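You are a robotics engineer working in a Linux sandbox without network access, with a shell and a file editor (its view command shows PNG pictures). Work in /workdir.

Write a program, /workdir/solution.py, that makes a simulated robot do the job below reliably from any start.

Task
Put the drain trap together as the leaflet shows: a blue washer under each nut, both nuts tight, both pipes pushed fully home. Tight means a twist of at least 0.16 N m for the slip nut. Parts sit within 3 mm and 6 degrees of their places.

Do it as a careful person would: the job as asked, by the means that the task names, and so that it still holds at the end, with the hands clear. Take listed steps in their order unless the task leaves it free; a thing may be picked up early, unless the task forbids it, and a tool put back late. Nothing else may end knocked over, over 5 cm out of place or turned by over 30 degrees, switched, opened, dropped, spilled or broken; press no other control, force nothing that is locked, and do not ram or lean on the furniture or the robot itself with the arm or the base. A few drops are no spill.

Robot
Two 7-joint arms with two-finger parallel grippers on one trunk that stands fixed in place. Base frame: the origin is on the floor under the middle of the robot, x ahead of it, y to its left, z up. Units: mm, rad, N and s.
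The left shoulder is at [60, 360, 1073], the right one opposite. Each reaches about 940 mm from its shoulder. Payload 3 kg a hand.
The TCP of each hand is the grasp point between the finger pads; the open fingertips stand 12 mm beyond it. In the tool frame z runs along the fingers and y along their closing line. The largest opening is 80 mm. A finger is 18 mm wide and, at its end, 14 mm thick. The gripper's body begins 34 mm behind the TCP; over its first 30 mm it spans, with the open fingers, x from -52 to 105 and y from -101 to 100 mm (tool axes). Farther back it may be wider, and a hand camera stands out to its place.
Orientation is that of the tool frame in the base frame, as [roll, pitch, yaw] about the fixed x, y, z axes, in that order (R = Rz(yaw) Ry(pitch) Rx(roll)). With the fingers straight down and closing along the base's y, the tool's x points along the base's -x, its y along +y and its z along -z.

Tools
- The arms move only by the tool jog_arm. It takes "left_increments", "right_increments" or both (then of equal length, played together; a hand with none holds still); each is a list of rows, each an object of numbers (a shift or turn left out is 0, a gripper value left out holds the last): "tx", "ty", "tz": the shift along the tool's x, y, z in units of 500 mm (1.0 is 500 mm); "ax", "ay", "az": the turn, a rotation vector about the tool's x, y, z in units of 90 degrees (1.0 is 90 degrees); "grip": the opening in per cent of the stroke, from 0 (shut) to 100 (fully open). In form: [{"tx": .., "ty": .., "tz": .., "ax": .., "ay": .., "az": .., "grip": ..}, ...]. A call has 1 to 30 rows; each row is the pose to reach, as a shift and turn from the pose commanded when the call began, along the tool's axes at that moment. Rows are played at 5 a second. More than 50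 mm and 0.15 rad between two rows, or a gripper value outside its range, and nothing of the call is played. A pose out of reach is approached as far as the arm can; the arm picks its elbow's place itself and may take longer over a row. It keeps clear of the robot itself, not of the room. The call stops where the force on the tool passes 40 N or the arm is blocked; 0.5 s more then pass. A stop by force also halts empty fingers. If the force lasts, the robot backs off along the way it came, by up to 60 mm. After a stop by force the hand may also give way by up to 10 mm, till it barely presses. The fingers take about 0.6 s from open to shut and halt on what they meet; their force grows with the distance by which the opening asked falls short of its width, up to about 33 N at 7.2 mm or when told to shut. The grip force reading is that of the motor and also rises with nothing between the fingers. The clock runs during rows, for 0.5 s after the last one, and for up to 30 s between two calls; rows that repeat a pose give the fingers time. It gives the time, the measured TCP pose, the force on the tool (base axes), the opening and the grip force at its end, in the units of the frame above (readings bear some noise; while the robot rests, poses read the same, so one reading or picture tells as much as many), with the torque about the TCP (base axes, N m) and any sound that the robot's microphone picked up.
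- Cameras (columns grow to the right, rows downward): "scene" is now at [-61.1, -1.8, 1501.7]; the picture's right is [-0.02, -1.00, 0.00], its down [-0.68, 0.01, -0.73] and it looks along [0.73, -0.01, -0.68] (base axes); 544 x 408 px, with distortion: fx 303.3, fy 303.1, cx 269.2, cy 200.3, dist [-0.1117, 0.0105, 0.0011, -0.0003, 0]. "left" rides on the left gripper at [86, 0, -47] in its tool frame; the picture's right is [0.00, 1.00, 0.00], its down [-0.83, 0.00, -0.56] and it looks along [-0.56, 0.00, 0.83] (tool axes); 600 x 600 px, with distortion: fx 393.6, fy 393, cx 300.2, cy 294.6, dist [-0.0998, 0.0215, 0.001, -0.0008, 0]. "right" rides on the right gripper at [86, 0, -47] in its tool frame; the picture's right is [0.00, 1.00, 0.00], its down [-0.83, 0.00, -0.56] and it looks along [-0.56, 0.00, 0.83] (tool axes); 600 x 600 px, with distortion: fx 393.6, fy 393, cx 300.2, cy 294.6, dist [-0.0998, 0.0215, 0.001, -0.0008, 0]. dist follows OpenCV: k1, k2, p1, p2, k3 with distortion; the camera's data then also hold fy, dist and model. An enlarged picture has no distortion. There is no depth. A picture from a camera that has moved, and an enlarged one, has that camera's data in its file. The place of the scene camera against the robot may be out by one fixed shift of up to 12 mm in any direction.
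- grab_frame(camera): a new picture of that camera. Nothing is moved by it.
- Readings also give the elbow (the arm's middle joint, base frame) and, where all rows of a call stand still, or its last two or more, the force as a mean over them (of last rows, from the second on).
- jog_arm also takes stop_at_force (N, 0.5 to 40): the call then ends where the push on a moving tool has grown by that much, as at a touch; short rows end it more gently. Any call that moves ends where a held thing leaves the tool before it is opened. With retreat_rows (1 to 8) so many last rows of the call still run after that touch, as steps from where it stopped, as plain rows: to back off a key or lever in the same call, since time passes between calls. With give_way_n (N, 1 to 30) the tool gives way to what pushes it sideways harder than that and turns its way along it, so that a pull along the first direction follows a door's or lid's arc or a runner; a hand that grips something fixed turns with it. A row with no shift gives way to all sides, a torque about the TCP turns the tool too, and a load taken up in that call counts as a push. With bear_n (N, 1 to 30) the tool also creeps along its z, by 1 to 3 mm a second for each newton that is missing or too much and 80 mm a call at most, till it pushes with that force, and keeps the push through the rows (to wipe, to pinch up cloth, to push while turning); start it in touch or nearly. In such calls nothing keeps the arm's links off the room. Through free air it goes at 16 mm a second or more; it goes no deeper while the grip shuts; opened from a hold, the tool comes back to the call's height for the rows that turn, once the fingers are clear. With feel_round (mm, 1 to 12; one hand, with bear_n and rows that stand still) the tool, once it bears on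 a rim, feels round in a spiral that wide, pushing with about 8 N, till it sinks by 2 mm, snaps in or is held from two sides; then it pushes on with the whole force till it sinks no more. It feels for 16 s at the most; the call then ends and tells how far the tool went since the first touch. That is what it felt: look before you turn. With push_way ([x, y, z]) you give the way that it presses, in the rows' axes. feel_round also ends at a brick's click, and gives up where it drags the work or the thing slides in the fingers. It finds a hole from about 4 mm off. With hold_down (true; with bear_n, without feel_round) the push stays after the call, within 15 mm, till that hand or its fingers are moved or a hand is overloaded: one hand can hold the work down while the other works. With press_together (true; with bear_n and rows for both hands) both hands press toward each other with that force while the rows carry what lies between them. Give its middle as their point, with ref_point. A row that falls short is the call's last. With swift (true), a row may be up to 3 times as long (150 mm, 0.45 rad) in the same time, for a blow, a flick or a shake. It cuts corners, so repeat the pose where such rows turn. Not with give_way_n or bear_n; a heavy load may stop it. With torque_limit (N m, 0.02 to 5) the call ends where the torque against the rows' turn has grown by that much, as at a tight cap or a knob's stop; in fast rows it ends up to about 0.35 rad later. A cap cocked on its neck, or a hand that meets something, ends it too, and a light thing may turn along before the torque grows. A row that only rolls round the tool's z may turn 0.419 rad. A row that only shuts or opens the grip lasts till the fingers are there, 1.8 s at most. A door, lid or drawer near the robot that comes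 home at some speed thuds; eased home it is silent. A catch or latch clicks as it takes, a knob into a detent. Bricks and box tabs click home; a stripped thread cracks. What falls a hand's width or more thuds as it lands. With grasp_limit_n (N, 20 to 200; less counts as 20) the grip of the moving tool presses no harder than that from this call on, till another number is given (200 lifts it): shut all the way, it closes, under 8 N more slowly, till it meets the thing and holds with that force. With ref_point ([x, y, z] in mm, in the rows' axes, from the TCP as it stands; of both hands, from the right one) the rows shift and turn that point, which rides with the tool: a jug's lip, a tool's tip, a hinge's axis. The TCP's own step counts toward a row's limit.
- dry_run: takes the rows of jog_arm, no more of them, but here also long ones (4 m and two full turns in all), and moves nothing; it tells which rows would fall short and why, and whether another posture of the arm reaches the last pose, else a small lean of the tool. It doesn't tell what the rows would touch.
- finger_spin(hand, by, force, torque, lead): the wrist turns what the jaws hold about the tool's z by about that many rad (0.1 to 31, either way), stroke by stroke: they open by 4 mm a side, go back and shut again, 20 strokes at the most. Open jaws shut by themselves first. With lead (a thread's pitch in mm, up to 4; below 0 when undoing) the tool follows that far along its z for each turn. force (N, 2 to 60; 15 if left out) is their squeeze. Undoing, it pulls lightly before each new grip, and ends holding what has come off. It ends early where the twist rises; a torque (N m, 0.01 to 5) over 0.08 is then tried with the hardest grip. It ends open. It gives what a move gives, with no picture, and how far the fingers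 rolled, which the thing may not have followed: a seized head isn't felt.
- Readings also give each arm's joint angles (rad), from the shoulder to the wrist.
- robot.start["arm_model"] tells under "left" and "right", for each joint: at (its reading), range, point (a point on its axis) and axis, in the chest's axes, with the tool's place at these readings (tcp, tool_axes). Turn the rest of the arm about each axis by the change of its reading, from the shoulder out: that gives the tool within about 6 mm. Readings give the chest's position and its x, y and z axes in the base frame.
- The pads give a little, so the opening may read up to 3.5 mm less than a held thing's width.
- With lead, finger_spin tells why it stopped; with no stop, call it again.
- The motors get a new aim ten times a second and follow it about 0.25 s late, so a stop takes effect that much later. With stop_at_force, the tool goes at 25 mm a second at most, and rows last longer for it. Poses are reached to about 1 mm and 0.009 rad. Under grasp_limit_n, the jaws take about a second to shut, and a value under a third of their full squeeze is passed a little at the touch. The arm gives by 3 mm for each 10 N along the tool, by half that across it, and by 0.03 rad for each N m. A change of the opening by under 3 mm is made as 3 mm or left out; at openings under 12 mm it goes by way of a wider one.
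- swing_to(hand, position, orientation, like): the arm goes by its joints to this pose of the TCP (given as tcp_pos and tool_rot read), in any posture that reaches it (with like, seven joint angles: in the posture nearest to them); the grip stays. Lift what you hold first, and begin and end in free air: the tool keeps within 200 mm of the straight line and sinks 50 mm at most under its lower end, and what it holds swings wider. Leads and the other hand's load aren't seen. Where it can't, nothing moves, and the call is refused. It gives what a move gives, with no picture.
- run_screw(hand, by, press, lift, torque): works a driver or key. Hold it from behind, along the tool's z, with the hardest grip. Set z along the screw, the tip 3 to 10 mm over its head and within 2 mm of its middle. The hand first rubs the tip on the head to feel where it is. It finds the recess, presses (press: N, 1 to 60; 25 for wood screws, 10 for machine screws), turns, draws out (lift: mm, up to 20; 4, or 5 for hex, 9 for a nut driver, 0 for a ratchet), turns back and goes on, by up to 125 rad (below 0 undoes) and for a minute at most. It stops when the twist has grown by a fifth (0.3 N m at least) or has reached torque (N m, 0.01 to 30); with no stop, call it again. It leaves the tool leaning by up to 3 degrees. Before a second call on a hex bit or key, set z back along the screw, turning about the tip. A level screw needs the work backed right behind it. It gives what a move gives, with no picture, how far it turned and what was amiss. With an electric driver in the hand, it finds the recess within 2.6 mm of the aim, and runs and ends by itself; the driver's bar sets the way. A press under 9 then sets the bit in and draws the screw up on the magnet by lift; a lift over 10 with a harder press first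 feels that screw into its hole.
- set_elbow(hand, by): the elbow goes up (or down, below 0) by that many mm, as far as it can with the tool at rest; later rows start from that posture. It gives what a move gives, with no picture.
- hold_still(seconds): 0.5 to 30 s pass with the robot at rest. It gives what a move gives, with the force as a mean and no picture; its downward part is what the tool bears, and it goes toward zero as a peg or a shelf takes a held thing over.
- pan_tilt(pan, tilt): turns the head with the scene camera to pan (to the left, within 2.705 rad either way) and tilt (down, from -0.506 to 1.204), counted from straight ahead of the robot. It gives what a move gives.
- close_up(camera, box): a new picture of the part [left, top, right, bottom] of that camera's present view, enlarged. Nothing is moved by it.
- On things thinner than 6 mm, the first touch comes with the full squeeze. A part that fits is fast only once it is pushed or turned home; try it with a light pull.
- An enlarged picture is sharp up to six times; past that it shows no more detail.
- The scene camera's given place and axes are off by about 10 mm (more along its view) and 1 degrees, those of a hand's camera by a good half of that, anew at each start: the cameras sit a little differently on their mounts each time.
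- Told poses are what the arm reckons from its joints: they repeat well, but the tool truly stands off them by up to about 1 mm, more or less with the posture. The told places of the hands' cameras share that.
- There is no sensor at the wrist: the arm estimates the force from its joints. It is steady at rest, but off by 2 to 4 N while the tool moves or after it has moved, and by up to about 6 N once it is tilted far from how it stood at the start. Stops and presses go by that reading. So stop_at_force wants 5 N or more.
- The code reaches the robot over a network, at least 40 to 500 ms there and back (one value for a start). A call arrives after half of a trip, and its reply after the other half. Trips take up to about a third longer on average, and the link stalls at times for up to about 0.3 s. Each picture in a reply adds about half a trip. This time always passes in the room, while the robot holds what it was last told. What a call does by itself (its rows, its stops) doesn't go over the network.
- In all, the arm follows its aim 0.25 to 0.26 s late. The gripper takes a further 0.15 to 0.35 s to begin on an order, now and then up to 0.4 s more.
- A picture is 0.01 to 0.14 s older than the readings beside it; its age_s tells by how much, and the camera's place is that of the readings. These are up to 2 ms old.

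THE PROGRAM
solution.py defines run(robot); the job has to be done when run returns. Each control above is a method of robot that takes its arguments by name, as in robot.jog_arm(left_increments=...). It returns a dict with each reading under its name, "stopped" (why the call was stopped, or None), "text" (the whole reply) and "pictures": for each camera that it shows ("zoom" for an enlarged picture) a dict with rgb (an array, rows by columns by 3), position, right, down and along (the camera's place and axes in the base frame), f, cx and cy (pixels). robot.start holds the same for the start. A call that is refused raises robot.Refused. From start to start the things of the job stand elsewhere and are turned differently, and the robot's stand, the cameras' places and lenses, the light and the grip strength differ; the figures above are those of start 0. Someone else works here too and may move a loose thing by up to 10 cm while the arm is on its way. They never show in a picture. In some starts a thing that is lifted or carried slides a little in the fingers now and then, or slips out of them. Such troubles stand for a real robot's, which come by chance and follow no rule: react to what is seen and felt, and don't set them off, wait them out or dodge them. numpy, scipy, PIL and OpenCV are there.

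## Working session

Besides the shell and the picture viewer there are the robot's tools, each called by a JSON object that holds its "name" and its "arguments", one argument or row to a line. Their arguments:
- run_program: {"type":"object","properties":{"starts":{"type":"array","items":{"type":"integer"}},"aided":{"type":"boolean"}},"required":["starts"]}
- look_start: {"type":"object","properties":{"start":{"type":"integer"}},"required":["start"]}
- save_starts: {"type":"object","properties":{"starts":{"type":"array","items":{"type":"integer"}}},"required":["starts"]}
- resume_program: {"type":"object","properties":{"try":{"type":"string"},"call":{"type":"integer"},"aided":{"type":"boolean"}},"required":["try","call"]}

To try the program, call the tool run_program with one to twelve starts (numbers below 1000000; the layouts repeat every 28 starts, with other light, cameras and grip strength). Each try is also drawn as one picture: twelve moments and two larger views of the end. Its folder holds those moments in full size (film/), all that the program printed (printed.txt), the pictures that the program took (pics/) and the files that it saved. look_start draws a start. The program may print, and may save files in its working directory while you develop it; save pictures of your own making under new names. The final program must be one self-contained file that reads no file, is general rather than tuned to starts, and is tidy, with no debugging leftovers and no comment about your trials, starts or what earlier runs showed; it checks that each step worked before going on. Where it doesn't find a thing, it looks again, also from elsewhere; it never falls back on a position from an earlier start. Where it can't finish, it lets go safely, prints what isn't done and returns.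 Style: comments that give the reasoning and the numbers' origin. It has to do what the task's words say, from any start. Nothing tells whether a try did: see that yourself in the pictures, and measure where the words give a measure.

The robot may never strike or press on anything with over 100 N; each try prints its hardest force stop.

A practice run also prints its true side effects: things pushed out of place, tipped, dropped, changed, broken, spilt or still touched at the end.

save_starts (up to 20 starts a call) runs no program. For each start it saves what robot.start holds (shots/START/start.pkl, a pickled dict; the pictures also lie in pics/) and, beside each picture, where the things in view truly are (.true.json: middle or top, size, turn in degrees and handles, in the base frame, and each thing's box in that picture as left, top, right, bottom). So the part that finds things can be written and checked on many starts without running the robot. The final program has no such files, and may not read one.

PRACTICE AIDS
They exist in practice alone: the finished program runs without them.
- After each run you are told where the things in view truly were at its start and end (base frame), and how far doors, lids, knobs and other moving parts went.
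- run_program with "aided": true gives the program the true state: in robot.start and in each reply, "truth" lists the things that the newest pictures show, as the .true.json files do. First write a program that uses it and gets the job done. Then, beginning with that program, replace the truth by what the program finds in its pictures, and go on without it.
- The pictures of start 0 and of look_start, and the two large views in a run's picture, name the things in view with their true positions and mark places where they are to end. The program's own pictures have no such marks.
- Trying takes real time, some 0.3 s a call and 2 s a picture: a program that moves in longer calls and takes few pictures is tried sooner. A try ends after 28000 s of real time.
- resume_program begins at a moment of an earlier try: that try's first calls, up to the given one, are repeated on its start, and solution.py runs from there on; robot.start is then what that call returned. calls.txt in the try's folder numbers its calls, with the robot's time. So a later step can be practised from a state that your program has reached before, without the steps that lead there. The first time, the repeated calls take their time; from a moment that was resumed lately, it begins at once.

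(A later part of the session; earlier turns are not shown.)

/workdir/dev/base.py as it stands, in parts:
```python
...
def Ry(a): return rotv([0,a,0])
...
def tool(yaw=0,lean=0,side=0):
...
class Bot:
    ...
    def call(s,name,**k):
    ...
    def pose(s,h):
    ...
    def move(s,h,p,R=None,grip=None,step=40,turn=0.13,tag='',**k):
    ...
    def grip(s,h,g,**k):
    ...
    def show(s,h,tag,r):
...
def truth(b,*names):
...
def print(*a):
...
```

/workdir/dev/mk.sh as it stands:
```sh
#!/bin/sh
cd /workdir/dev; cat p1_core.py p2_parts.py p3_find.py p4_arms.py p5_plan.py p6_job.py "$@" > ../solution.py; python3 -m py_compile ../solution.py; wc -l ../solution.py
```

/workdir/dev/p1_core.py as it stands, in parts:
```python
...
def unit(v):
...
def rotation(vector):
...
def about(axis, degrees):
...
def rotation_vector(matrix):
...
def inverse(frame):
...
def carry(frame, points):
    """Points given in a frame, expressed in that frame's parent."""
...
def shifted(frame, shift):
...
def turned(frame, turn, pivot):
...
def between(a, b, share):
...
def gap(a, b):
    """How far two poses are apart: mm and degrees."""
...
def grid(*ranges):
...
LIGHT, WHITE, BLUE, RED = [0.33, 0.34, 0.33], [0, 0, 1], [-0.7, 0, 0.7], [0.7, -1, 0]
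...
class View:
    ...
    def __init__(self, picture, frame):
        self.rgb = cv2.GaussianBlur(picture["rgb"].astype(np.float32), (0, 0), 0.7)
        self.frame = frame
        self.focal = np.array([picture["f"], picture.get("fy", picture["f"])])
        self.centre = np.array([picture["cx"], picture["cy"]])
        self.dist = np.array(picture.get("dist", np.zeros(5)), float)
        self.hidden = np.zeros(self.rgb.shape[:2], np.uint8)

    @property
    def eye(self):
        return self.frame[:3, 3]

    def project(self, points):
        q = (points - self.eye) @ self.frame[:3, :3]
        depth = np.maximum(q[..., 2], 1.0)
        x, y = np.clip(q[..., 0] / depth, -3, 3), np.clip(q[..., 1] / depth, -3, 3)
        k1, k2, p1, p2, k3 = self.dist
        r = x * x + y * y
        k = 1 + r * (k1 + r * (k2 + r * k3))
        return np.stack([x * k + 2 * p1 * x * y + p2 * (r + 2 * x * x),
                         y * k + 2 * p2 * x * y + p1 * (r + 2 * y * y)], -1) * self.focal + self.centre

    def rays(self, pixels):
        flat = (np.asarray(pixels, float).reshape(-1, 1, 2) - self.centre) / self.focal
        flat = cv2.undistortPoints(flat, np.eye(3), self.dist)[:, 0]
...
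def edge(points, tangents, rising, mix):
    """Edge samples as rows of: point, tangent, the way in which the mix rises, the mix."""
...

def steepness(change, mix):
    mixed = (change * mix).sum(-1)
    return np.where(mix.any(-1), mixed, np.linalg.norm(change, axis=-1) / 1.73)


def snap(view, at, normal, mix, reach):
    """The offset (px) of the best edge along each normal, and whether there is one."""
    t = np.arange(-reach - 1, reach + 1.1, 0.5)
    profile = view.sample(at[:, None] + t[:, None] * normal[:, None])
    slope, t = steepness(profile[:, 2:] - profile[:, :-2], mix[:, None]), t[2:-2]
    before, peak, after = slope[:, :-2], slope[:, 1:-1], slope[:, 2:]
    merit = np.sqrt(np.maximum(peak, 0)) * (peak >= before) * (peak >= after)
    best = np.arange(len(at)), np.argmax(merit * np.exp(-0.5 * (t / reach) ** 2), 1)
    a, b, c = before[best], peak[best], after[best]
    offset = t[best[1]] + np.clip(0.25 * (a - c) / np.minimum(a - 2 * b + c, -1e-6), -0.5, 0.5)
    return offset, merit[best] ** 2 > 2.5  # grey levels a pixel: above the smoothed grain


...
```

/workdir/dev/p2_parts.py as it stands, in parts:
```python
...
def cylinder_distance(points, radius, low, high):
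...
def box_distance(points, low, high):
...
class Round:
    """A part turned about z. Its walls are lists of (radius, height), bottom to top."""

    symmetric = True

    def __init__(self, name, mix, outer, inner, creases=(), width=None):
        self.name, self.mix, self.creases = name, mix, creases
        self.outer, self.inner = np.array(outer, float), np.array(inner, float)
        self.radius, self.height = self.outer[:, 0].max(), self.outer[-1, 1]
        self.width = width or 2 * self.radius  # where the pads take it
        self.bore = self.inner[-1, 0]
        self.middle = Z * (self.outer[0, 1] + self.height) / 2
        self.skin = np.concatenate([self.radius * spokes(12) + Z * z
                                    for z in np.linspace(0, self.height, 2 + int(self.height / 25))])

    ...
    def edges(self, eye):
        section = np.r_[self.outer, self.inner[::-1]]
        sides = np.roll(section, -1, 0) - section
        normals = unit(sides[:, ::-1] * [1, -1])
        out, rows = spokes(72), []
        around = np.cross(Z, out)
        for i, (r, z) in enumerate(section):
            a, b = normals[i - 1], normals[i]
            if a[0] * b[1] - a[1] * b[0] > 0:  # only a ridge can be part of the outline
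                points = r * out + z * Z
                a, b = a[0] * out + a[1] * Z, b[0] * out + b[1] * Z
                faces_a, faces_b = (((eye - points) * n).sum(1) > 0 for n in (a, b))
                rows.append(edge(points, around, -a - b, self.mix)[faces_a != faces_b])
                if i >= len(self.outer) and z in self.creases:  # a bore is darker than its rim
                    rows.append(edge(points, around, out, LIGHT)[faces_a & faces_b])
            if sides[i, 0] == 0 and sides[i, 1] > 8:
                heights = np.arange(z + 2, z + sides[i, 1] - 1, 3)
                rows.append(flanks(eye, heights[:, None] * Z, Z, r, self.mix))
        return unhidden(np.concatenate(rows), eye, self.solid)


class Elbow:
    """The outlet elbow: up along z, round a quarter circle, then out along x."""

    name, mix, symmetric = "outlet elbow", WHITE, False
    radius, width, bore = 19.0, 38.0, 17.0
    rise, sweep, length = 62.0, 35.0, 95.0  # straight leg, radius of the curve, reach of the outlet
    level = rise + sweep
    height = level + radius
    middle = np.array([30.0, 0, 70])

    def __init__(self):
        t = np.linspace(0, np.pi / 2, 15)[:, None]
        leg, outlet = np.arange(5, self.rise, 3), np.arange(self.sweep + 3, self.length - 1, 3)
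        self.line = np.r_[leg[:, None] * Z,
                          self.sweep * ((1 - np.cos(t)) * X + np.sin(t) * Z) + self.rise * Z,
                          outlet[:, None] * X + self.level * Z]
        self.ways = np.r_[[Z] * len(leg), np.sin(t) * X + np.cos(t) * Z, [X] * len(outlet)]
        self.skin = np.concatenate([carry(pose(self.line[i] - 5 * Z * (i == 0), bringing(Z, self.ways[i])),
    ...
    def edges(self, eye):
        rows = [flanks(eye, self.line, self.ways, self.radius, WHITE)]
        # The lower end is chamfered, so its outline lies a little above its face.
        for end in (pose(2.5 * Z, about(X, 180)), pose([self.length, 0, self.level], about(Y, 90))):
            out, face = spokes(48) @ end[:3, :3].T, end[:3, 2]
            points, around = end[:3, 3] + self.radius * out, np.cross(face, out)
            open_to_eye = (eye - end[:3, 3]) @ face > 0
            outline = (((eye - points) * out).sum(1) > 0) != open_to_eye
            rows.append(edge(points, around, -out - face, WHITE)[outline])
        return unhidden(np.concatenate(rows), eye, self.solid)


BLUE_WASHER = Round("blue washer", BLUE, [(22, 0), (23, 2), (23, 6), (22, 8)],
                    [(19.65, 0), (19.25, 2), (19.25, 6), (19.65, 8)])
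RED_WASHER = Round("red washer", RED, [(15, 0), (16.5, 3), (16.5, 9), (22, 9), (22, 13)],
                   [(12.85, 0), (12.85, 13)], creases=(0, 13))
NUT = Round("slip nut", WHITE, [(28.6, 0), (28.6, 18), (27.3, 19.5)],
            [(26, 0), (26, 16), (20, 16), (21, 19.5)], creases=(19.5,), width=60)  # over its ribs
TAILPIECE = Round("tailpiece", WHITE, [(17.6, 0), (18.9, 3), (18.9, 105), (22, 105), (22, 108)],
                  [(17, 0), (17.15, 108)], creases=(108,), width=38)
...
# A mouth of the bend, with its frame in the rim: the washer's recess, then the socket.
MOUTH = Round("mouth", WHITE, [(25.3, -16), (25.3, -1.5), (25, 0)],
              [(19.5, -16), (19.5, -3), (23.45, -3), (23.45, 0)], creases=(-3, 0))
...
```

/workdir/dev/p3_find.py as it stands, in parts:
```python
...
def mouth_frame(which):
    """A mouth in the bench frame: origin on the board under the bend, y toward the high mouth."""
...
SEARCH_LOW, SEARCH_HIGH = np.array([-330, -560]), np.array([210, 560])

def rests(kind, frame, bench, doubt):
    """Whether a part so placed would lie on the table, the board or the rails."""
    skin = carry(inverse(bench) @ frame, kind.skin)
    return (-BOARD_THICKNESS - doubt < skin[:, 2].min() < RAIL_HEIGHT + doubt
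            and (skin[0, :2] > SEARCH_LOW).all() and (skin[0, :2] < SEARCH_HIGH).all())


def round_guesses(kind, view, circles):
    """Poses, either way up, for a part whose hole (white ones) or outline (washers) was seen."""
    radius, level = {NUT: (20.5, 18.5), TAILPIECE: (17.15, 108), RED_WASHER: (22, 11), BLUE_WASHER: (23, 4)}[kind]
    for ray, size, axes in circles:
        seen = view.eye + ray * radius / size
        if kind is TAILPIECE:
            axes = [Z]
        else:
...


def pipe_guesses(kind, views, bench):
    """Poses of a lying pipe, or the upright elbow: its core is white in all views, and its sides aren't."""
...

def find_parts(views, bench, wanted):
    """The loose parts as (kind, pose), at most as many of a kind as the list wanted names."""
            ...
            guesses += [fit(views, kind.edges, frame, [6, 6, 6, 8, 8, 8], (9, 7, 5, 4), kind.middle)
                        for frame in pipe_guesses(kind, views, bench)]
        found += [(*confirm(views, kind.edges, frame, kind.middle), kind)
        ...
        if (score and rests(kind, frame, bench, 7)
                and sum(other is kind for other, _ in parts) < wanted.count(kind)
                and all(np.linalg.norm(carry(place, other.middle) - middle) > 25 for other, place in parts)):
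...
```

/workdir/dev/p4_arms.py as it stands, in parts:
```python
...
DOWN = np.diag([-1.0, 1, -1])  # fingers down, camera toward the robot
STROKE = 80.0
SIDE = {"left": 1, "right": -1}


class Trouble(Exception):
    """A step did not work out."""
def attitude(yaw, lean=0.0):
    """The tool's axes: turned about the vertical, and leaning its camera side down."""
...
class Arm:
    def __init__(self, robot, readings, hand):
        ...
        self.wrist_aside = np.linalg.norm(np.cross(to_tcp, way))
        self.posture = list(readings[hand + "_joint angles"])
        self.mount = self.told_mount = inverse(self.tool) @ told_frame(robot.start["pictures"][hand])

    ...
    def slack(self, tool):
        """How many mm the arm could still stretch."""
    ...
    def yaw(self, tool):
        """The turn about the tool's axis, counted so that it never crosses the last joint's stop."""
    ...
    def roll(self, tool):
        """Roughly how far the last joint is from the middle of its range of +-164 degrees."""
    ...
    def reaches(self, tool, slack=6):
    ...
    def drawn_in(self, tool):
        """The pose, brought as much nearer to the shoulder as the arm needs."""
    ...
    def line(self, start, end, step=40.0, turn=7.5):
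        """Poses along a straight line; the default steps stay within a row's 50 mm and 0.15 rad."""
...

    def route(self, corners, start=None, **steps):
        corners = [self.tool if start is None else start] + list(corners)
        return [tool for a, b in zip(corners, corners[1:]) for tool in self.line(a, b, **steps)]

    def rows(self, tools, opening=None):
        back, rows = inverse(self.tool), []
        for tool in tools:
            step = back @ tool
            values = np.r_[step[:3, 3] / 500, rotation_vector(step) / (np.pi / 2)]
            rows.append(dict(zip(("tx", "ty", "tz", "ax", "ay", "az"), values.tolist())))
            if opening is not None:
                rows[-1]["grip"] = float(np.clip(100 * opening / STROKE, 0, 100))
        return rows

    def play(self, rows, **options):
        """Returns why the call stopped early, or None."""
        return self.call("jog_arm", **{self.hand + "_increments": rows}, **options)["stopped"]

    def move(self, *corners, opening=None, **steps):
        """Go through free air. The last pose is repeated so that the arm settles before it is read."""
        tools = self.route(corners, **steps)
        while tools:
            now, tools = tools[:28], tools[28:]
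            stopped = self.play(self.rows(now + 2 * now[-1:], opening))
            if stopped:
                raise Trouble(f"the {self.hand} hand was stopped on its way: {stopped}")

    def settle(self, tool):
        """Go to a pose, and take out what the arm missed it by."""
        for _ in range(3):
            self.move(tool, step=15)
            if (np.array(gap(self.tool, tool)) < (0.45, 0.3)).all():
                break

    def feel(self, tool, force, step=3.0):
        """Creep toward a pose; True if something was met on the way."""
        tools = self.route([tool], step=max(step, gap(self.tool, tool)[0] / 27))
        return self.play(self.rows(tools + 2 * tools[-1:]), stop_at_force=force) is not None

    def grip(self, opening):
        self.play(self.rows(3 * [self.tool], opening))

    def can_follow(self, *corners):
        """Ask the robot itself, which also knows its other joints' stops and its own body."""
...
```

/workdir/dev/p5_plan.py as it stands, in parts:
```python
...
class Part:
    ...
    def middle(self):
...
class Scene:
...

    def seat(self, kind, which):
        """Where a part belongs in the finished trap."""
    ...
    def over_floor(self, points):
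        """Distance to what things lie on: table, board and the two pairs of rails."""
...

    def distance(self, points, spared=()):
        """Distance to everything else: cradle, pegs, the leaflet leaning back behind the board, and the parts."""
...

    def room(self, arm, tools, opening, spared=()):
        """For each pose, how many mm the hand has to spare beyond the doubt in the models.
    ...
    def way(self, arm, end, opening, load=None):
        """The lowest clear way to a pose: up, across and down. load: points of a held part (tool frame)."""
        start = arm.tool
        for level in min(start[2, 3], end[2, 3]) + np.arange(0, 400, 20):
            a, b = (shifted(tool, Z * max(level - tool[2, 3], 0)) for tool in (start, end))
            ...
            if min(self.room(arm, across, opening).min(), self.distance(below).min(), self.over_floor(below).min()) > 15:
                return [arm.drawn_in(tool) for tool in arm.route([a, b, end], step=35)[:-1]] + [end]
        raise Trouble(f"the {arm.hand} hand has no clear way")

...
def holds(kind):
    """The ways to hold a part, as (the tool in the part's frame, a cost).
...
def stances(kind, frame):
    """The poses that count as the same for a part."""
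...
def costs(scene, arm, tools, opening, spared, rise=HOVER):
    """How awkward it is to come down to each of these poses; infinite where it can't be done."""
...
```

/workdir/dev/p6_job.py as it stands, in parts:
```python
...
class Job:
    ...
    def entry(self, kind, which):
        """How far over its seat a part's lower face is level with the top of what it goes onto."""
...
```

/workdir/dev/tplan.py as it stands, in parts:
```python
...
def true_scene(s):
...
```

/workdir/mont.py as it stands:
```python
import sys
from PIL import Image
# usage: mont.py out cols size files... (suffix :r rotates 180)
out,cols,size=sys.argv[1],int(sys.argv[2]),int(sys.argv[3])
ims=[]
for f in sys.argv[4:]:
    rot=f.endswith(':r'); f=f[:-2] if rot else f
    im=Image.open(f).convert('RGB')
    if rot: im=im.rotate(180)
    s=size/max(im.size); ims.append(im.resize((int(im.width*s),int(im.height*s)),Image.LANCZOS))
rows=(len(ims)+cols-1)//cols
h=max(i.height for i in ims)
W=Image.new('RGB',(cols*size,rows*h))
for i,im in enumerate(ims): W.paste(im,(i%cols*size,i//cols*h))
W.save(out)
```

View /workdir/pics/m.png

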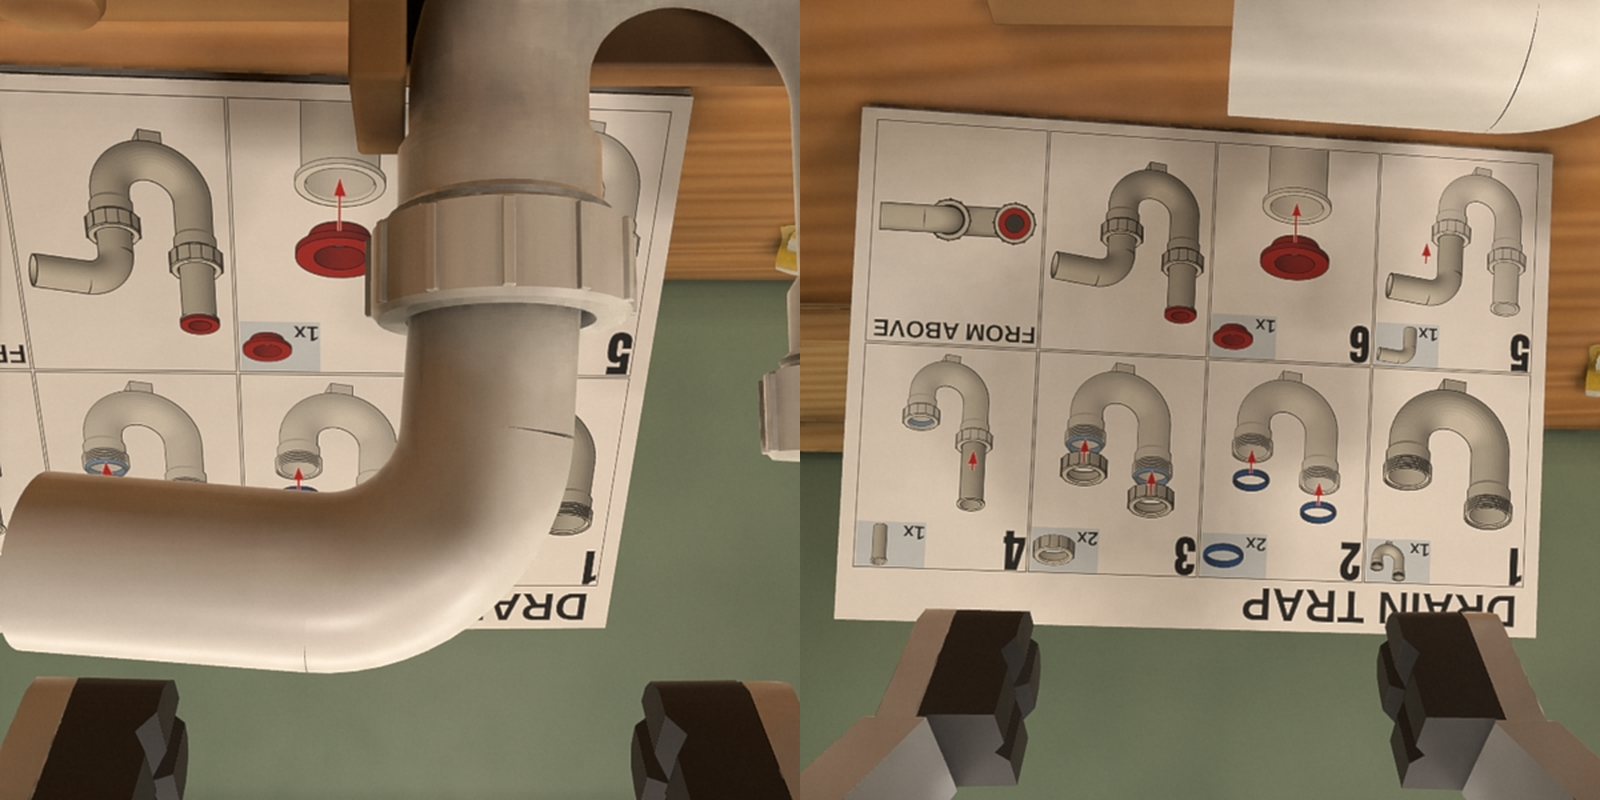

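```bash
cd /workdir/dev; grep -E "^(4|5|6) move" ../runs/014_start4/log.txt | cut -c1-400
cat > e7.py <<'E'
def run(robot):
    b=Bot(robot); h='right'
    def hs(): 
        r=b.call('hold_still',seconds=1); b.show(h,'still',r); truth(b,'elbow','tailp','bend')
    b.grip(h,52); hs()
    p,R=b.pose(h)
    b.move(h,p+[0,0,45]); R=Ry(-0.3)@tool(90,10); b.move(h,[792,50,990],R); b.move(h,[792,50,941],R,step=8); hs()
    b.grip(h,0); hs(); p,R=b.pose(h)
    r=b.call('jog_arm',right_increments=[{}]*20,bear_n=28,push_way=[float(x) for x in -R[2]]); b.show(h,'push',r); print(r['text']); hs()
    b.grip(h,52); hs(); b.grip(h,0)
    for i in range(2):
        b.move(h,b.pose(h)[0]+[0,0,3],step=1); hs()
    b.grip(h,52); hs()
    b.move(h,p+[0,0,80])
    b.move(h,[460,-450,1110],tool(0,0))
    h='left'; R=tool(-20,10); b.move(h,[792.5,159,1110],R,grip=54); b.move(h,[792.5,159,1020],R); b.move(h,[792.5,159,968],R,step=8); b.grip(h,0); hs()
    r=b.call('jog_arm',left_increments=[{}]*20,bear_n=28,push_way=[float(x) for x in -R[2]]); b.show(h,'push',r); hs()
    b.grip(h,52); hs(); b.grip(h,0)
    for i in range(2):
        b.move(h,b.pose(h)[0]+[0,0,3],step=1); hs()
    r=b.move(h,b.pose(h)[0]-[0,0,25],step=1.5,stop_at_force=25); print(r['text']); hs()
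    b.grip(h,52); hs()
E
cat base.py e7.py > ../solution.py
```

```text
4 move [792.9, 8.8, 982.8] [-2.953, 0.269, -1.518] F [-0.7, 0.2, 0.0] T [0.08, -0.18, -0.02] o 52.4 0.1  
5 move [791.2, 49.4, 989.0] [-2.941, 0.039, -1.562] F [-0.8, 0.1, -0.1] T [-0.1, -0.11, 0.01] o 52.4 0.1  ['right hand out of reach, approached as far as the arm can: row 3 (row 3: the arm is stretched; short by 10.0 mm and 0.052 rad)']
6 move [790.2, 53.7, 951.8] [-2.943, 0.016, -1.567] F [-1.1, -1.2, 1.2] T [-0.16, -0.08, 0.05] o 52.4 0.1  ['right hand out of reach, approached as far as the arm can: row 6 (row 6: the arm is stretched; short by 8.0 mm and 0.0 rad)']
```

{"name": "resume_program", "arguments": {
  "try": "runs/013_start4",
  "call": 265,
  "aided": true
}}

```text
start 4: the program ran to its end; ended at 615 s after 54 calls; force stops 0; side effects: none; picture: runs/015_start4/film.png
truly, at the start (base frame, mm): slip washer middle [668.0, 225.0, 770.0], turned -90.0 degrees; slip washer middle [668.0, 5.0, 770.0], turned -90.0 degrees; flanged tailpiece middle [779.0, 346.0, 812.0], turned 169.0 degrees; outlet elbow middle [813.0, -85.0, 815.0], turned -90.0 degrees; flange washer middle [602.0, 62.0, 764.0], turned 162.0 degrees; slip nut middle [631.0, 297.0, 768.0], turned 105.0 degrees; slip nut middle [735.0, -14.0, 768.0], turned -89.0 degrees
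truly, at the end (base frame, mm): flanged tailpiece middle [794.0, 160.0, 930.0], turned 149.0 degrees; outlet elbow middle [791.0, 29.0, 902.0], turned -92.0 degrees; flange washer middle [602.0, 62.0, 764.0], turned 162.0 degrees; slip nut middle [793.0, 70.0, 875.0], turned 63.0 degrees; slip nut middle [793.0, 160.0, 905.0], turned -118.0 degrees; trap bend middle [793.0, 115.0, 832.0], turned -90.0 degrees; trap board middle [743.0, 115.0, 789.0], turned -90.0 degrees; drain trap leaflet middle [1059.0, -36.0, 873.0], turned -94.0 degrees
```

```bash
cd /workdir; grep -vE "^(left_|right_|chest|head|time)" runs/015_start4/log.txt | awk '!(/TRUE/ && seen[$0]++)' | cut -c1-330
```

```text
1 grip [793.3, 7.3, 944.1] [-2.953, 0.277, -1.516] F [-0.7, -0.6, 1.2] T [-0.05, 0.07, 0.18] o 52.4 0.0  
2 still [793.3, 7.3, 944.1] [-2.953, 0.277, -1.516] F [-0.6, -0.5, 1.3] T [-0.06, 0.1, 0.18] o 52.4 0.1  
   TRUE flanged tailpiece [793.0, 161.0, 930.0] yaw 148.0 tilt 0 [876.0, 984.0]
   TRUE outlet elbow [793.0, 30.0, 902.0] yaw -90.0 tilt 4 [840.0, 964.0]
   TRUE trap bend [793.0, 115.0, 832.0] yaw -90.0 tilt 0 [758.0, 906.0]
4 move [792.9, 8.8, 982.8] [-2.953, 0.269, -1.518] F [-0.7, 0.2, 0.0] T [0.08, -0.18, -0.02] o 52.4 0.1  
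5 move [792.3, 49.7, 990.8] [-2.836, 0.164, -1.517] F [-0.8, -0.4, 0.0] T [-0.02, -0.04, 0.02] o 52.4 0.1  
6 move [791.9, 50.8, 940.7] [-2.836, 0.164, -1.517] F [-1.5, -1.1, 2.9] T [-0.09, 0.0, 0.25] o 52.4 0.1  
7 still [791.9, 50.9, 941.0] [-2.836, 0.164, -1.517] F [-1.5, -1.2, 2.8] T [-0.08, 0.0, 0.24] o 52.4 0.0  
9 grip [791.5, 50.8, 940.9] [-2.84, 0.166, -1.52] F [-0.9, -0.6, 4.8] T [0.0, 0.04, 0.2] o 36.9 29.9  
10 still [791.4, 50.8, 940.9] [-2.84, 0.166, -1.52] F [-0.9, -0.8, 4.8] T [0.02, 0.05, 0.21] o 36.9 29.8  
   TRUE flanged tailpiece [795.0, 158.0, 931.0] yaw 149.0 tilt 1 [876.0, 985.0]
   TRUE outlet elbow [788.0, 30.0, 903.0] yaw -100.0 tilt 2 [843.0, 963.0]
   TRUE trap bend [794.0, 114.0, 832.0] yaw -90.0 tilt 1 [757.0, 908.0]
12 push [791.4, 51.1, 940.3] [-2.835, 0.171, -1.517] F [-6.2, -2.5, 28.0] T [-0.1, 0.44, 0.26] o 36.9 29.8  
right joints allow a turn about the tool's z of: [3.491, -2.793]
13 still [791.4, 51.2, 940.3] [-2.835, 0.171, -1.517] F [-6.3, -2.5, 28.1] T [-0.09, 0.42, 0.26] o 36.9 29.7  
   TRUE outlet elbow [788.0, 31.0, 902.0] yaw -100.0 tilt 2 [843.0, 962.0]
   TRUE trap bend [794.0, 114.0, 832.0] yaw -90.0 tilt 1 [757.0, 907.0]
15 grip [791.7, 51.0, 941.1] [-2.838, 0.173, -1.515] F [-1.2, -0.9, 1.5] T [-0.1, 0.01, 0.17] o 51.8 0.0  
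16 still [791.8, 51.0, 941.1] [-2.838, 0.173, -1.515] F [-1.2, -0.8, 1.5] T [-0.1, 0.0, 0.15] o 51.8 0.1  
   TRUE flanged tailpiece [792.0, 160.0, 930.0] yaw 149.0 tilt 0 [876.0, 984.0]
   TRUE outlet elbow [787.0, 30.0, 903.0] yaw -97.0 tilt 4 [841.0, 964.0]
18 grip [791.5, 50.7, 941.3] [-2.838, 0.171, -1.515] F [-1.5, -1.4, 3.2] T [-0.08, -0.02, 0.23] o 36.9 30.0  
19 move [791.5, 51.3, 940.6] [-2.834, 0.167, -1.515] F [-5.3, -3.0, 22.9] T [-0.22, 0.21, 0.28] o 36.9 29.5  
20 still [791.5, 51.4, 940.6] [-2.834, 0.167, -1.515] F [-5.4, -2.8, 22.8] T [-0.27, 0.21, 0.28] o 36.9 30.0  
   TRUE outlet elbow [789.0, 30.0, 902.0] yaw -100.0 tilt 3 [842.0, 963.0]
22 move [791.7, 51.3, 940.7] [-2.836, 0.167, -1.516] F [-4.7, -2.1, 19.1] T [-0.21, 0.17, 0.25] o 36.9 30.1  
23 still [791.7, 51.3, 940.7] [-2.836, 0.167, -1.516] F [-4.8, -2.2, 19.2] T [-0.2, 0.14, 0.25] o 36.9 29.9  
25 grip [791.4, 51.9, 941.0] [-2.836, 0.167, -1.516] F [-1.8, -0.8, 1.0] T [-0.19, -0.12, 0.09] o 51.8 0.1  
26 still [791.4, 51.9, 941.0] [-2.836, 0.167, -1.516] F [-1.7, -0.8, 1.1] T [-0.21, -0.12, 0.08] o 51.8 0.0  
   TRUE flanged tailpiece [793.0, 160.0, 930.0] yaw 150.0 tilt 0 [876.0, 984.0]
   TRUE outlet elbow [787.0, 30.0, 903.0] yaw -98.0 tilt 4 [841.0, 964.0]
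28 move [791.5, 49.6, 1006.4] [-2.838, 0.166, -1.517] F [-2.3, -0.4, 0.7] T [0.03, -0.21, -0.04] o 51.8 0.0  
29 move [458.5, -448.8, 1111.6] [3.138, 0.0, 3.14] F [-0.9, 1.7, 0.0] T [-0.27, -0.11, 0.06] o 51.8 0.0  
30 move [793.7, 159.6, 1109.7] [-3.14, 0.171, 2.794] F [-0.6, 0.0, 0.4] T [-0.07, 0.04, -0.06] o 54.0 0.0  
31 move [792.2, 159.0, 1020.0] [-3.138, 0.175, 2.796] F [-1.0, -1.3, 0.4] T [0.11, -0.17, -0.04] o 54.0 0.0  
32 move [792.2, 158.7, 968.3] [-3.138, 0.175, 2.796] F [0.5, -1.0, 0.9] T [0.06, 0.07, 0.0] o 54.0 0.0  
33 grip [792.2, 159.0, 968.1] [3.138, 0.169, 2.789] F [-0.1, -1.1, -0.1] T [0.11, -0.01, -0.07] o 37.1 30.0  
34 still [792.2, 159.0, 968.1] [3.138, 0.169, 2.789] F [-0.1, -0.9, 0.0] T [0.07, -0.01, -0.08] o 37.1 29.9  
   TRUE flanged tailpiece [793.0, 160.0, 930.0] yaw 150.0 tilt 1 [876.0, 984.0]
   TRUE outlet elbow [787.0, 30.0, 903.0] yaw -99.0 tilt 4 [841.0, 964.0]
36 push [794.8, 159.9, 967.3] [3.14, 0.188, 2.789] F [-3.6, 2.7, 27.9] T [0.05, 0.11, -0.06] o 37.1 29.7  
37 still [794.9, 159.8, 967.3] [-3.141, 0.19, 2.789] F [-3.3, 2.6, 27.6] T [0.01, 0.1, -0.04] o 37.1 30.2  
   TRUE flanged tailpiece [795.0, 161.0, 930.0] yaw 149.0 tilt 1 [875.0, 984.0]
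   TRUE outlet elbow [788.0, 31.0, 904.0] yaw -99.0 tilt 3 [843.0, 965.0]
   TRUE trap bend [794.0, 115.0, 832.0] yaw -90.0 tilt 1 [757.0, 907.0]
39 grip [795.5, 159.4, 967.7] [-3.141, 0.19, 2.789] F [-0.9, -1.2, 0.1] T [0.12, -0.02, -0.07] o 52.0 0.0  
40 still [795.5, 159.4, 967.7] [-3.141, 0.19, 2.791] F [-1.0, -1.1, 0.1] T [0.13, -0.04, -0.07] o 52.0 0.2  
42 grip [795.5, 159.3, 967.9] [-3.14, 0.19, 2.789] F [-1.0, -1.2, 0.0] T [0.14, -0.05, -0.08] o 37.1 29.8  
43 move [794.6, 159.8, 967.2] [3.14, 0.197, 2.791] F [0.8, 1.0, 21.9] T [-0.06, 0.01, -0.18] o 37.1 29.7  
44 still [794.5, 159.7, 967.2] [3.14, 0.197, 2.791] F [0.6, 1.1, 22.3] T [-0.06, 0.05, -0.18] o 37.1 30.3  
   TRUE flanged tailpiece [793.0, 161.0, 929.0] yaw 149.0 tilt 0 [875.0, 984.0]
   TRUE outlet elbow [787.0, 31.0, 904.0] yaw -97.0 tilt 3 [843.0, 965.0]
   TRUE trap bend [793.0, 115.0, 832.0] yaw -90.0 tilt 1 [757.0, 907.0]
46 move [794.9, 159.6, 967.2] [3.14, 0.196, 2.79] F [0.5, 0.1, 18.0] T [0.0, 0.05, -0.2] o 37.1 29.9  
47 still [794.9, 159.6, 967.2] [-3.142, 0.194, 2.79] F [0.4, 0.0, 18.1] T [0.02, 0.08, -0.23] o 37.1 29.6  
   TRUE outlet elbow [788.0, 31.0, 904.0] yaw -97.0 tilt 3 [843.0, 965.0]
49 move [796.5, 160.0, 962.6] [-3.14, 0.199, 2.792] F [-0.9, -0.9, 0.1] T [-0.02, 0.0, -0.03] o 37.1 29.8 stopped in row 12 (left hand): the force on the tool changed by as much as was asked; the  
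left joints allow a turn about the tool's z of: [3.84, -2.443]
stopped in row 12 (left hand): the force on the tool changed by as much as was asked; the commanded pose now lies on the row's line, as far along as the tool got
50 still [796.6, 159.9, 962.8] [-3.14, 0.199, 2.792] F [-1.0, -1.1, -0.2] T [-0.05, 0.0, -0.05] o 37.1 30.0  
   TRUE flanged tailpiece [794.0, 161.0, 930.0] yaw 149.0 tilt 1 [876.0, 984.0]
   TRUE outlet elbow [792.0, 30.0, 903.0] yaw -92.0 tilt 4 [842.0, 965.0]
   TRUE trap bend [794.0, 115.0, 832.0] yaw -90.0 tilt 0 [757.0, 907.0]
52 grip [796.6, 159.9, 962.9] [-3.14, 0.2, 2.792] F [-0.5, -0.8, -0.1] T [-0.01, -0.05, -0.02] o 52.0 0.2  
53 still [796.6, 159.9, 962.9] [-3.14, 0.199, 2.792] F [-0.5, -0.8, -0.1] T [-0.01, -0.02, -0.06] o 52.0 0.0  
   TRUE flanged tailpiece [794.0, 160.0, 930.0] yaw 149.0 tilt 0 [876.0, 984.0]
   TRUE outlet elbow [791.0, 29.0, 902.0] yaw -92.0 tilt 4 [840.0, 964.0]
```

```bash
cd /workdir/dev; cat > e8.py <<'E'
def run(robot):
    np.set_printoptions(precision=2,suppress=True,linewidth=200)
    R=dict(robot.start); a=Arm(robot,R,'left'); b=Arm(robot,R,'right'); aim=a.tool; rng=np.random.default_rng(0); f=open('log.txt','w')
    def go(tools,**k):
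        nonlocal aim
        rows=a.rows([a.tool@inverse(aim)@t for t in tools]); s=a.play(rows,**k); aim=tools[-1]
        print(len(tools),k,a.tool[:3,3]-aim[:3,3],np.degrees(rotation_vector(inverse(aim)@a.tool)),R['time'],s,file=f)
    t=pose([700,200,1050],attitude(-20,10)); go(a.route([t])+[t,t])
    for d in [10]*5+[3]*4+[1]*4+[.4]*4+[.1]*3+[0]*2:
        t=shifted(aim,d*unit(rng.normal(size=3))); print(d,end=' ',file=f); go([t,t,t])
    for d in [10]*3:
        t=shifted(aim,d*unit(rng.normal(size=3))); print(d,end=' ',file=f); go([t]); go([t])
    for s in (1,-1):
        T=[turned(aim,about(Z,s*20*i),aim[:3,3]) for i in range(1,7)]; go(T+T[-1:],swift=True)
    # can the hands meet?
    def side(y,roll,s): return pose([600,y,960],about(Y,roll)@about(X,-90*s)@DOWN)
    for y in (120,60,30,15,5,0):
        for arm,roll in((a,45),(b,135)):
            tl=side(y*arm.side,roll,arm.side); print(arm.can_follow(tl),arm.roll(tl),file=f)
            arm.move(tl); print(arm.tool[:3,3],R[arm.hand+'_joint angles'],R[arm.hand+'_elbow'],R['text'].split('\n')[-1][:200],file=f)
E
cat p1_core.py p2_parts.py p4_arms.py e8.py > ../solution.py
```

```text
(no output)
```

{"name": "run_program", "arguments": {
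  "starts": [4],
  "aided": true
}}

```text
start 4: the program crashed; ended at 54 s after 36 calls; force stops 0; side effects: none; picture: runs/016_start4/film.png
truly, at the start (base frame, mm): slip washer middle [668.0, 225.0, 770.0], turned -90.0 degrees; slip washer middle [668.0, 5.0, 770.0], turned -90.0 degrees; flanged tailpiece middle [779.0, 346.0, 812.0], turned 169.0 degrees; outlet elbow middle [813.0, -85.0, 815.0], turned -90.0 degrees; flange washer middle [602.0, 62.0, 764.0], turned 162.0 degrees; slip nut middle [631.0, 297.0, 768.0], turned 105.0 degrees; slip nut middle [735.0, -14.0, 768.0], turned -89.0 degrees
truly, at the end (base frame, mm): slip washer middle [668.0, 225.0, 770.0], turned -90.0 degrees; slip washer middle [668.0, 5.0, 770.0], turned -90.0 degrees; flanged tailpiece middle [779.0, 346.0, 812.0], turned 169.0 degrees; outlet elbow middle [813.0, -85.0, 815.0], turned -90.0 degrees; flange washer middle [602.0, 62.0, 764.0], turned 162.0 degrees; slip nut middle [631.0, 297.0, 768.0], turned 105.0 degrees; slip nut middle [735.0, -14.0, 768.0], turned -89.0 degrees; trap bend middle [793.0, 115.0, 832.0], turned -90.0 degrees; trap board middle [743.0, 115.0, 789.0], turned -90.0 degrees
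Traceback (most recent call last):
  File "solution.py", line 619, in run
    arm.move(tl); print(arm.tool[:3,3],R[arm.hand+'_joint angles'],R[arm.hand+'_elbow'],R['text'].split('\n')[-1][:200],file=f)
    ~~~~~~~~^^^^
  File "solution.py", line 573, in move
    raise Trouble(f"the {self.hand} hand was stopped on its way: {stopped}")
<run_path>.Trouble: the right hand was stopped on its way: stopped in row 5 (right hand): the arm was blocked; the commanded pose is now the measured one
```

```bash
cd /workdir; cat runs/016_start4/log.txt | cut -c1-250
```

```text
10 {} [0.1 0.3 0.3] [-0.03 -0.08  0.03] 2.6 None
10 3 {} [ 0.21 -0.12 -0.02] [ 0.04 -0.08  0.09] 3.8 None
10 3 {} [0.01 0.37 0.16] [ 0.03 -0.08  0.03] 5.0 None
10 3 {} [-0.11 -0.02 -0.04] [-0.01 -0.08  0.09] 6.2 None
10 3 {} [-0.04  0.3  -0.03] [ 0.03 -0.08  0.03] 7.5 None
10 3 {} [ 0.05 -0.18 -0.52] [ 0.03 -0.08  0.03] 8.7 None
3 3 {} [-0.08  0.41  0.16] [ 0.04 -0.08  0.09] 9.9 None
3 3 {} [-0.07  0.14 -0.2 ] [ 0.04 -0.08  0.03] 11.1 None
3 3 {} [ 0.3   0.52 -0.18] [ 0.04 -0.08  0.03] 12.3 None
3 3 {} [-0.11  0.28 -0.38] [ 0.04 -0.08  0.03] 13.5 None
1 3 {} [-0.14 -0.28  0.52] [ 0.05 -0.08  0.09] 14.7 None
1 3 {} [-0.07 -0.18 -0.43] [ 0.03 -0.08 -0.03] 15.9 None
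1 3 {} [ 0.14 -0.4   0.05] [ 0.04 -0.14  0.09] 17.1 None
1 3 {} [-0.03 -0.07 -0.42] [ 0.04 -0.14  0.09] 18.3 None
0.4 3 {} [-0.07  0.13  0.14] [ 0.04 -0.14  0.09] 19.5 None
0.4 3 {} [-0.41  0.03  0.07] [-0.03 -0.08  0.03] 20.7 None
0.4 3 {} [-0.36 -0.3  -0.25] [-0.02 -0.08  0.09] 21.9 None
0.4 3 {} [ 0.12 -0.24 -0.31] [-0.02 -0.08  0.03] 23.1 None
0.1 3 {} [ 0.21 -0.24 -0.36] [-0.02 -0.08  0.03] 24.4 None
0.1 3 {} [ 0.3  -0.26 -0.29] [-0.02 -0.08  0.03] 25.6 None
0.1 3 {} [ 0.26 -0.19 -0.24] [ 0.05 -0.08  0.09] 26.8 None
0 3 {} [ 0.26 -0.19 -0.24] [ 0.04 -0.08  0.03] 28.0 None
0 3 {} [ 0.26 -0.19 -0.24] [ 0.04 -0.08  0.09] 29.2 None
10 1 {} [-0.18  0.79 -0.08] [-0.02 -0.08  0.03] 30.0 None
1 {} [-0.28  0.59 -0.28] [-0.02 -0.14  0.09] 30.8 None
10 1 {} [-0.14  0.07 -0.34] [ 0.03 -0.08  0.03] 31.6 None
1 {} [-0.14  0.17 -0.34] [ 0.04 -0.08  0.09] 32.4 None
10 1 {} [-0.66  0.01 -0.54] [ 0.04 -0.08  0.09] 33.2 None
1 {} [-0.66  0.21 -0.44] [-0.03 -0.08 -0.03] 34.0 None
7 {'swift': True} [ 0.14 -0.39  0.06] [ 0.17 -0.08 -0.18] 36.0 None
7 {'swift': True} [-0.06  0.01 -0.24] [-0.17  0.09  0.2 ] 38.1 None
True 113.94476619484311
[600.7 119.7 959.9] [-0.295, 0.517, 0.393, 2.098, 1.517, 1.382, -0.225] [282.0, 393.9, 1310.0] head pan, tilt: [0.152, 0.731]
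True 156.01979311725864
```

```bash
cd /workdir; ls runs/016_start4/film; python3 mont.py pics/m.png 2 544 $(ls runs/016_start4/film/* | tail -2)
```

```text
00_0s.png
01_5s.png
02_11s.png
03_11s.png
04_17s.png
05_23s.png
06_29s.png
07_36s.png
08_43s.png
09_43s.png
10_50s.png
11_54s.png
```

View /workdir/pics/m.png

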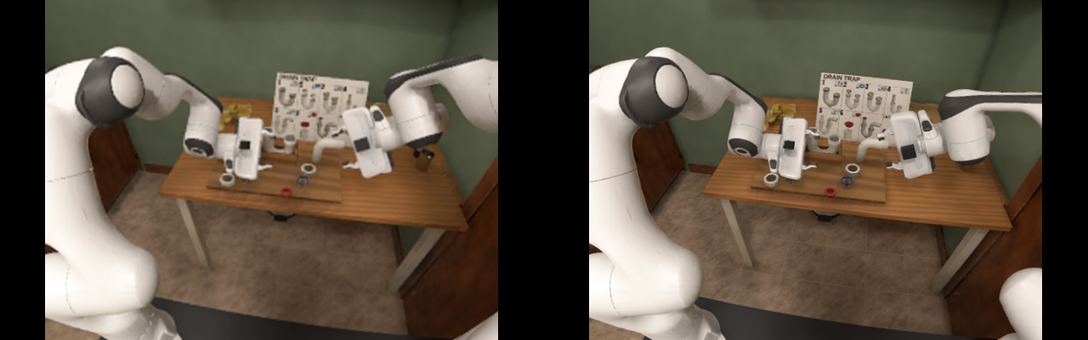

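```bash
cd /workdir/dev; python3 - <<'E'
def sub(f,old,new):
    s=open(f).read(); assert s.count(old)==1,(f,old,s.count(old)); open(f,'w').write(s.replace(old,new))
def cut(f,a,b,new):
    s=open(f).read(); i=s.index(a); j=s.index(b,i) if b else len(s); open(f,'w').write(s[:i]+new+s[j:])
open('ed.py','w').write('''def sub(f,old,new):
    s=open(f).read(); assert s.count(old)==1,(f,old,s.count(old)); open(f,'w').write(s.replace(old,new))
def cut(f,a,b,new):
    s=open(f).read(); i=s.index(a); j=s.index(b,i) if b else len(s); open(f,'w').write(s[:i]+new+s[j:])
''')
cut('p1_core.py','def steepness(','def snap(','''def steepness(change, mix):
    """How well a change of colour suits an edge. In shade or before the leaflet, white may be the darker side."""
    mixed, plain = (change * mix).sum(-1), np.linalg.norm(change, axis=-1) / 1.73
    return np.where((mix == WHITE).all(-1), np.maximum(mixed, plain / 2), np.where(mix.any(-1), mixed, plain))


''')
sub('p2_parts.py','''    def __init__(self, name, mix, outer, inner, creases=(), width=None):
        self.name, self.mix, self.creases = name, mix, creases
''','''    def __init__(self, name, mix, outer, inner, creases=(), unseen=(), width=None):
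        self.name, self.mix, self.creases, self.unseen = name, mix, creases, unseen
''')
sub('p2_parts.py','''    """A part turned about z. Its walls are lists of (radius, height), bottom to top."""
''','''    """A part turned about z. Its walls are lists of (radius, height), bottom to top.

    creases are the heights of inner ridges that show against the part itself,
    unseen those of ridges that never show.
    """
''')
sub('p2_parts.py','''a[1] * b[0] > 0:  # only''','''a[1] * b[0] > 0 and z not in self.unseen:  # only''')
cut('p2_parts.py','MOUTH = Round(','\nRECESS','''MOUTH = Round("mouth", WHITE, [(21, -75), (21, -32), (24, -32), (24, -16), (25.3, -16), (25.3, -1.5), (25, 0)],
              [(17, -75), (17, -30), (19.5, -30), (19.5, -3), (23.45, -3), (23.45, 0)],
              creases=(-30, -3, 0), unseen=(-75, -32, -16))
''')
sub('p2_parts.py','''            rows.append(edge(points, around, -out - face, WHITE)[outline])
''','''            rows.append(edge(points, around, -out - face, WHITE)[outline])
            if open_to_eye:
                rows.append(edge(points - (self.radius - self.bore) * out + chamfer * face, around, out, LIGHT))
''')
sub('p2_parts.py','''        for end in (pose(2.5 * Z, about(X, 180)), pose([self.length, 0, self.level], about(Y, 90))):
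''','''        for end, chamfer in ((pose(2.5 * Z, about(X, 180)), 2.5), (pose(self.outlet, about(Y, 90)), 0)):
''')
sub('p2_parts.py','''    middle = np.array([30.0, 0, 70])
''','''    middle, outlet = np.array([30.0, 0, 70]), np.array([length, 0, level])
''')

# finding
cut('p3_find.py','def rests(','def round_guesses','''def rests(kind, frame, scene, doubt):
    """Whether a part so placed would lie on something, neither in the air nor sunk in."""
    skin = carry(frame, kind.skin)
    place, floor = carry(inverse(scene.bench), skin[0])[:2], scene.over_floor(skin).min()
    return (-doubt < floor and min(floor, scene.from_trap(skin).min()) < doubt
            and (place > SEARCH_LOW).all() and (place < SEARCH_HIGH).all())


''')
s=open('p3_find.py').read()
s=s.replace("def find_parts(views, bench, wanted):","def find_parts(views, scene, wanted):").replace("rests(kind, frame, bench,","rests(kind, frame, scene,").replace("for frame in pipe_guesses(kind, views, bench)]","for frame in pipe_guesses(kind, views, scene.bench)]")
s=s.replace("""                and sum(other is kind""","""                and all(np.linalg.norm(other.middle - middle) > 6 for other in scene.fitted if other.kind is kind)
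                and sum(other is kind""")
open('p3_find.py','w').write(s)

# scene
cut('p5_plan.py','''    @property
    def parts(self):''','    def seat(','''    @property
    def fitted(self):
        return self.stacks["low"] + self.stacks["high"]

    @property
    def parts(self):
        return self.loose + self.fitted

''')
cut('p5_plan.py','    def distance(self, points, spared=()):','    def room(','''    def from_trap(self, points, spared=()):
        """Distance to the cradle, the two pegs beside it, the bend and what is fitted to it."""
        p = carry(inverse(self.bench), points)
        found = [box_distance(p, (-34, -82, 0), (34, 82, 64)), box_distance(p, (-25, -82, 0), (25, 82, 80)),
                 cylinder_distance(p - (20, 200, 0), 16, 0, 32), cylinder_distance(p - (20, -160, 0), 16, 0, 32)]
        found += [cylinder_distance(p - mouth_frame(which)[:3, 3], MOUTH.radius, -100, -16) for which in self.stacks]
        return np.minimum.reduce(found + [part.distance(points) for part in self.fitted if part not in spared])

    def distance(self, points, spared=()):
        """Distance to all but the floor. The leaflet stands 130 mm or more behind the bend, leaning back."""
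        leaflet = 120 + carry(inverse(self.bench), points) @ about(Y, 20) @ -X * [1]
        return np.minimum.reduce([leaflet, self.from_trap(points, spared)]
                                 + [part.distance(points) for part in self.loose if part not in spared])

''')
sub('p5_plan.py',"leaflet = 120 + carry(inverse(self.bench), points) @ about(Y, 20) @ -X * [1]","leaflet = (carry(inverse(self.bench), points) - 130 * X) @ [-0.94, 0, 0.34]")
sub('p5_plan.py','''                return [arm.drawn_in(tool) for tool in arm.route([a, b, end], step=35)[:-1]] + [end]
''','''                tools = arm.route([a, b], step=35)
                tools = tools[:-2] + arm.route(tools[-2:] + [end], ([start] + tools)[-3], step=18)  # arrive slowly
                return [arm.drawn_in(tool) for tool in tools[:-1]] + [end]
''')
sub('p5_plan.py',"        start = arm.tool\n","        start = arm.aim\n")
s=open('p5_plan.py').read()
s+='''def rakes(scene, arms, ring, rod, shift):
    """Ways to draw a ring along with the tailpiece, best first: (cost, arm, hold, the tailpiece's pose).

    The pipe is held aslant, so that the lowest part of its rim dips into the
    ring's hole, until its chord spans the hole or is 3 mm short of its own width.
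    """
    rim = TAILPIECE.outer[0, 0]
    chord = np.sqrt(rim ** 2 - min(ring.kind.bore, rim - 1.5) ** 2)  # how far from the pipe's axis it lies
    hole, found = ring.middle + Z * ring.kind.height / 2, []
    for heading, slant in grid(range(0, 360, 30), (20, 30)):
        axes = about(Z, heading) @ about(Y, slant)
        frame = pose(hole - chord * axes[:, 0], axes)
        along = np.linspace(0, 1, 6)[:, None] * shift
        if scene.distance(carry(frame, TAILPIECE.skin) + along[:, None], [ring, rod]).min() < 5:
            continue
        for hold, cost in holds(TAILPIECE):
            frames = stances(TAILPIECE, frame)
            for arm in arms:
                each = costs(scene, arm, [stance @ hold for stance in frames], TAILPIECE.width, [], 25)
                for i in np.flatnonzero(each < np.inf):
                    tools = [shifted(frames[i] @ hold, step) for step in along]
                    if arm.reaches(tools[-1]) and scene.room(arm, tools, TAILPIECE.width).min() > 2:
                        found.append((cost + each[i] + 30 / slant, arm, hold, frames[i]))
    return sorted(found, key=lambda entry: entry[0])


'''
open('p5_plan.py','w').write(s)

# arms
sub('p4_arms.py','''        self.posture = list(readings[hand + "_joint angles"])
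''','''        self.aim = self.tool  # the commanded pose, from which the rows of a call count
''')
cut('p4_arms.py','    def route(','    def can_follow','''    def route(self, corners, start=None, **steps):
        corners = [self.aim if start is None else start] + list(corners)
        return [tool for a, b in zip(corners, corners[1:]) for tool in self.line(a, b, **steps)]

    def rows(self, tools, opening=None):
        back, rows = inverse(self.aim), []
        for tool in tools:
            step = back @ tool
            values = np.r_[step[:3, 3] / 500, rotation_vector(step) / (np.pi / 2)]
            rows.append(dict(zip(ROW_KEYS, values.tolist())))
            if opening is not None:
                rows[-1]["grip"] = float(np.clip(100 * opening / STROKE, 0, 100))
        return rows

    def play(self, rows, **options):
        """Returns why the call stopped early, or None."""
        stopped = self.call("jog_arm", **{self.hand + "_increments": rows}, **options)["stopped"]
        values = np.array([rows[-1][key] for key in ROW_KEYS])
        aim = self.aim @ pose(500 * values[:3], rotation(np.pi / 2 * values[3:]))
        # Each move misses its aim by a fresh 0.3 mm, so the measured pose only trims the record of it.
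        # After a stop, or a pose out of reach, the robot goes on from where it is.
        self.aim = between(aim, self.tool, 1.0 if stopped or max(gap(aim, self.tool)) > 4 else 0.2)
        return stopped

    def move(self, *corners, opening=None, **steps):
        """Go through free air. The last pose is repeated so that the arm settles before it is read."""
        tools = self.route(corners, **steps)
        while tools:
            now, tools = tools[:29], tools[29:]
            stopped = self.play(self.rows(now + now[-1:], opening))
            if stopped:
                raise Trouble(f"the {self.hand} hand did not get through: {stopped}")
        if max(gap(self.tool, corners[-1])) > 6:
            raise Trouble(f"the {self.hand} hand fell short of its aim")

    def feel(self, tool, force, step=3.0):
        """Creep toward a pose; True if something was met on the way."""
        tools = self.route([tool], step=max(step, gap(self.aim, tool)[0] / 28))
        return self.play(self.rows(tools + tools[-1:]), stop_at_force=force) is not None

    def grip(self, opening):
        self.play(self.rows([self.aim], opening))

''')
sub('p4_arms.py','''SIDE = {"left": 1, "right": -1}
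''','''SIDE = {"left": 1, "right": -1}
ROW_KEYS = ("tx", "ty", "tz", "ax", "ay", "az")  # in units of 500 mm and of 90 degrees
''')
E
cat > trake.py <<'E'
exec(open('tplan.py').read().split("if __name__")[0])
for s in (1,2,27,21):
    sc,arms=true_scene(s); t0=time.time()
    ring=max([p for p in sc.loose if p.kind in(NUT,RED_WASHER)],key=lambda p:p.middle[0]); rod=[p for p in sc.loose if p.kind is TAILPIECE][0]
    for w in('low','high'):
        for k in(BLUE_WASHER,NUT): sc.stacks[w].append(Part(k,sc.seat(k,w)))
    sc.loose.remove(rod)
    R=rakes(sc,arms,ring,rod,np.array([-10,120,0]))
    print(s,len(R),time.time()-t0)
    for c,a,h,f in R[:4]:
        t=f@h; print('  ',round(c,1),a.hand,'hold',round(np.degrees(np.arcsin(h[0,2]))),'axis',f[:3,2],'tool',t[:3,3],t[:3,2],round(a.yaw(t)),'slack',round(a.slack(t)),sc.room(a,[t],38))
E
python3 trake.py
```

```text
1 0 4.256856679916382Traceback (most recent call last):
  File "/workdir/dev/trake.py", line 3, in <module>
    sc,arms=true_scene(s); t0=time.time()
            ~~~~~~~~~~^^^
  File "<string>", line 17, in true_scene
TypeError: 'list' object is not callable
```

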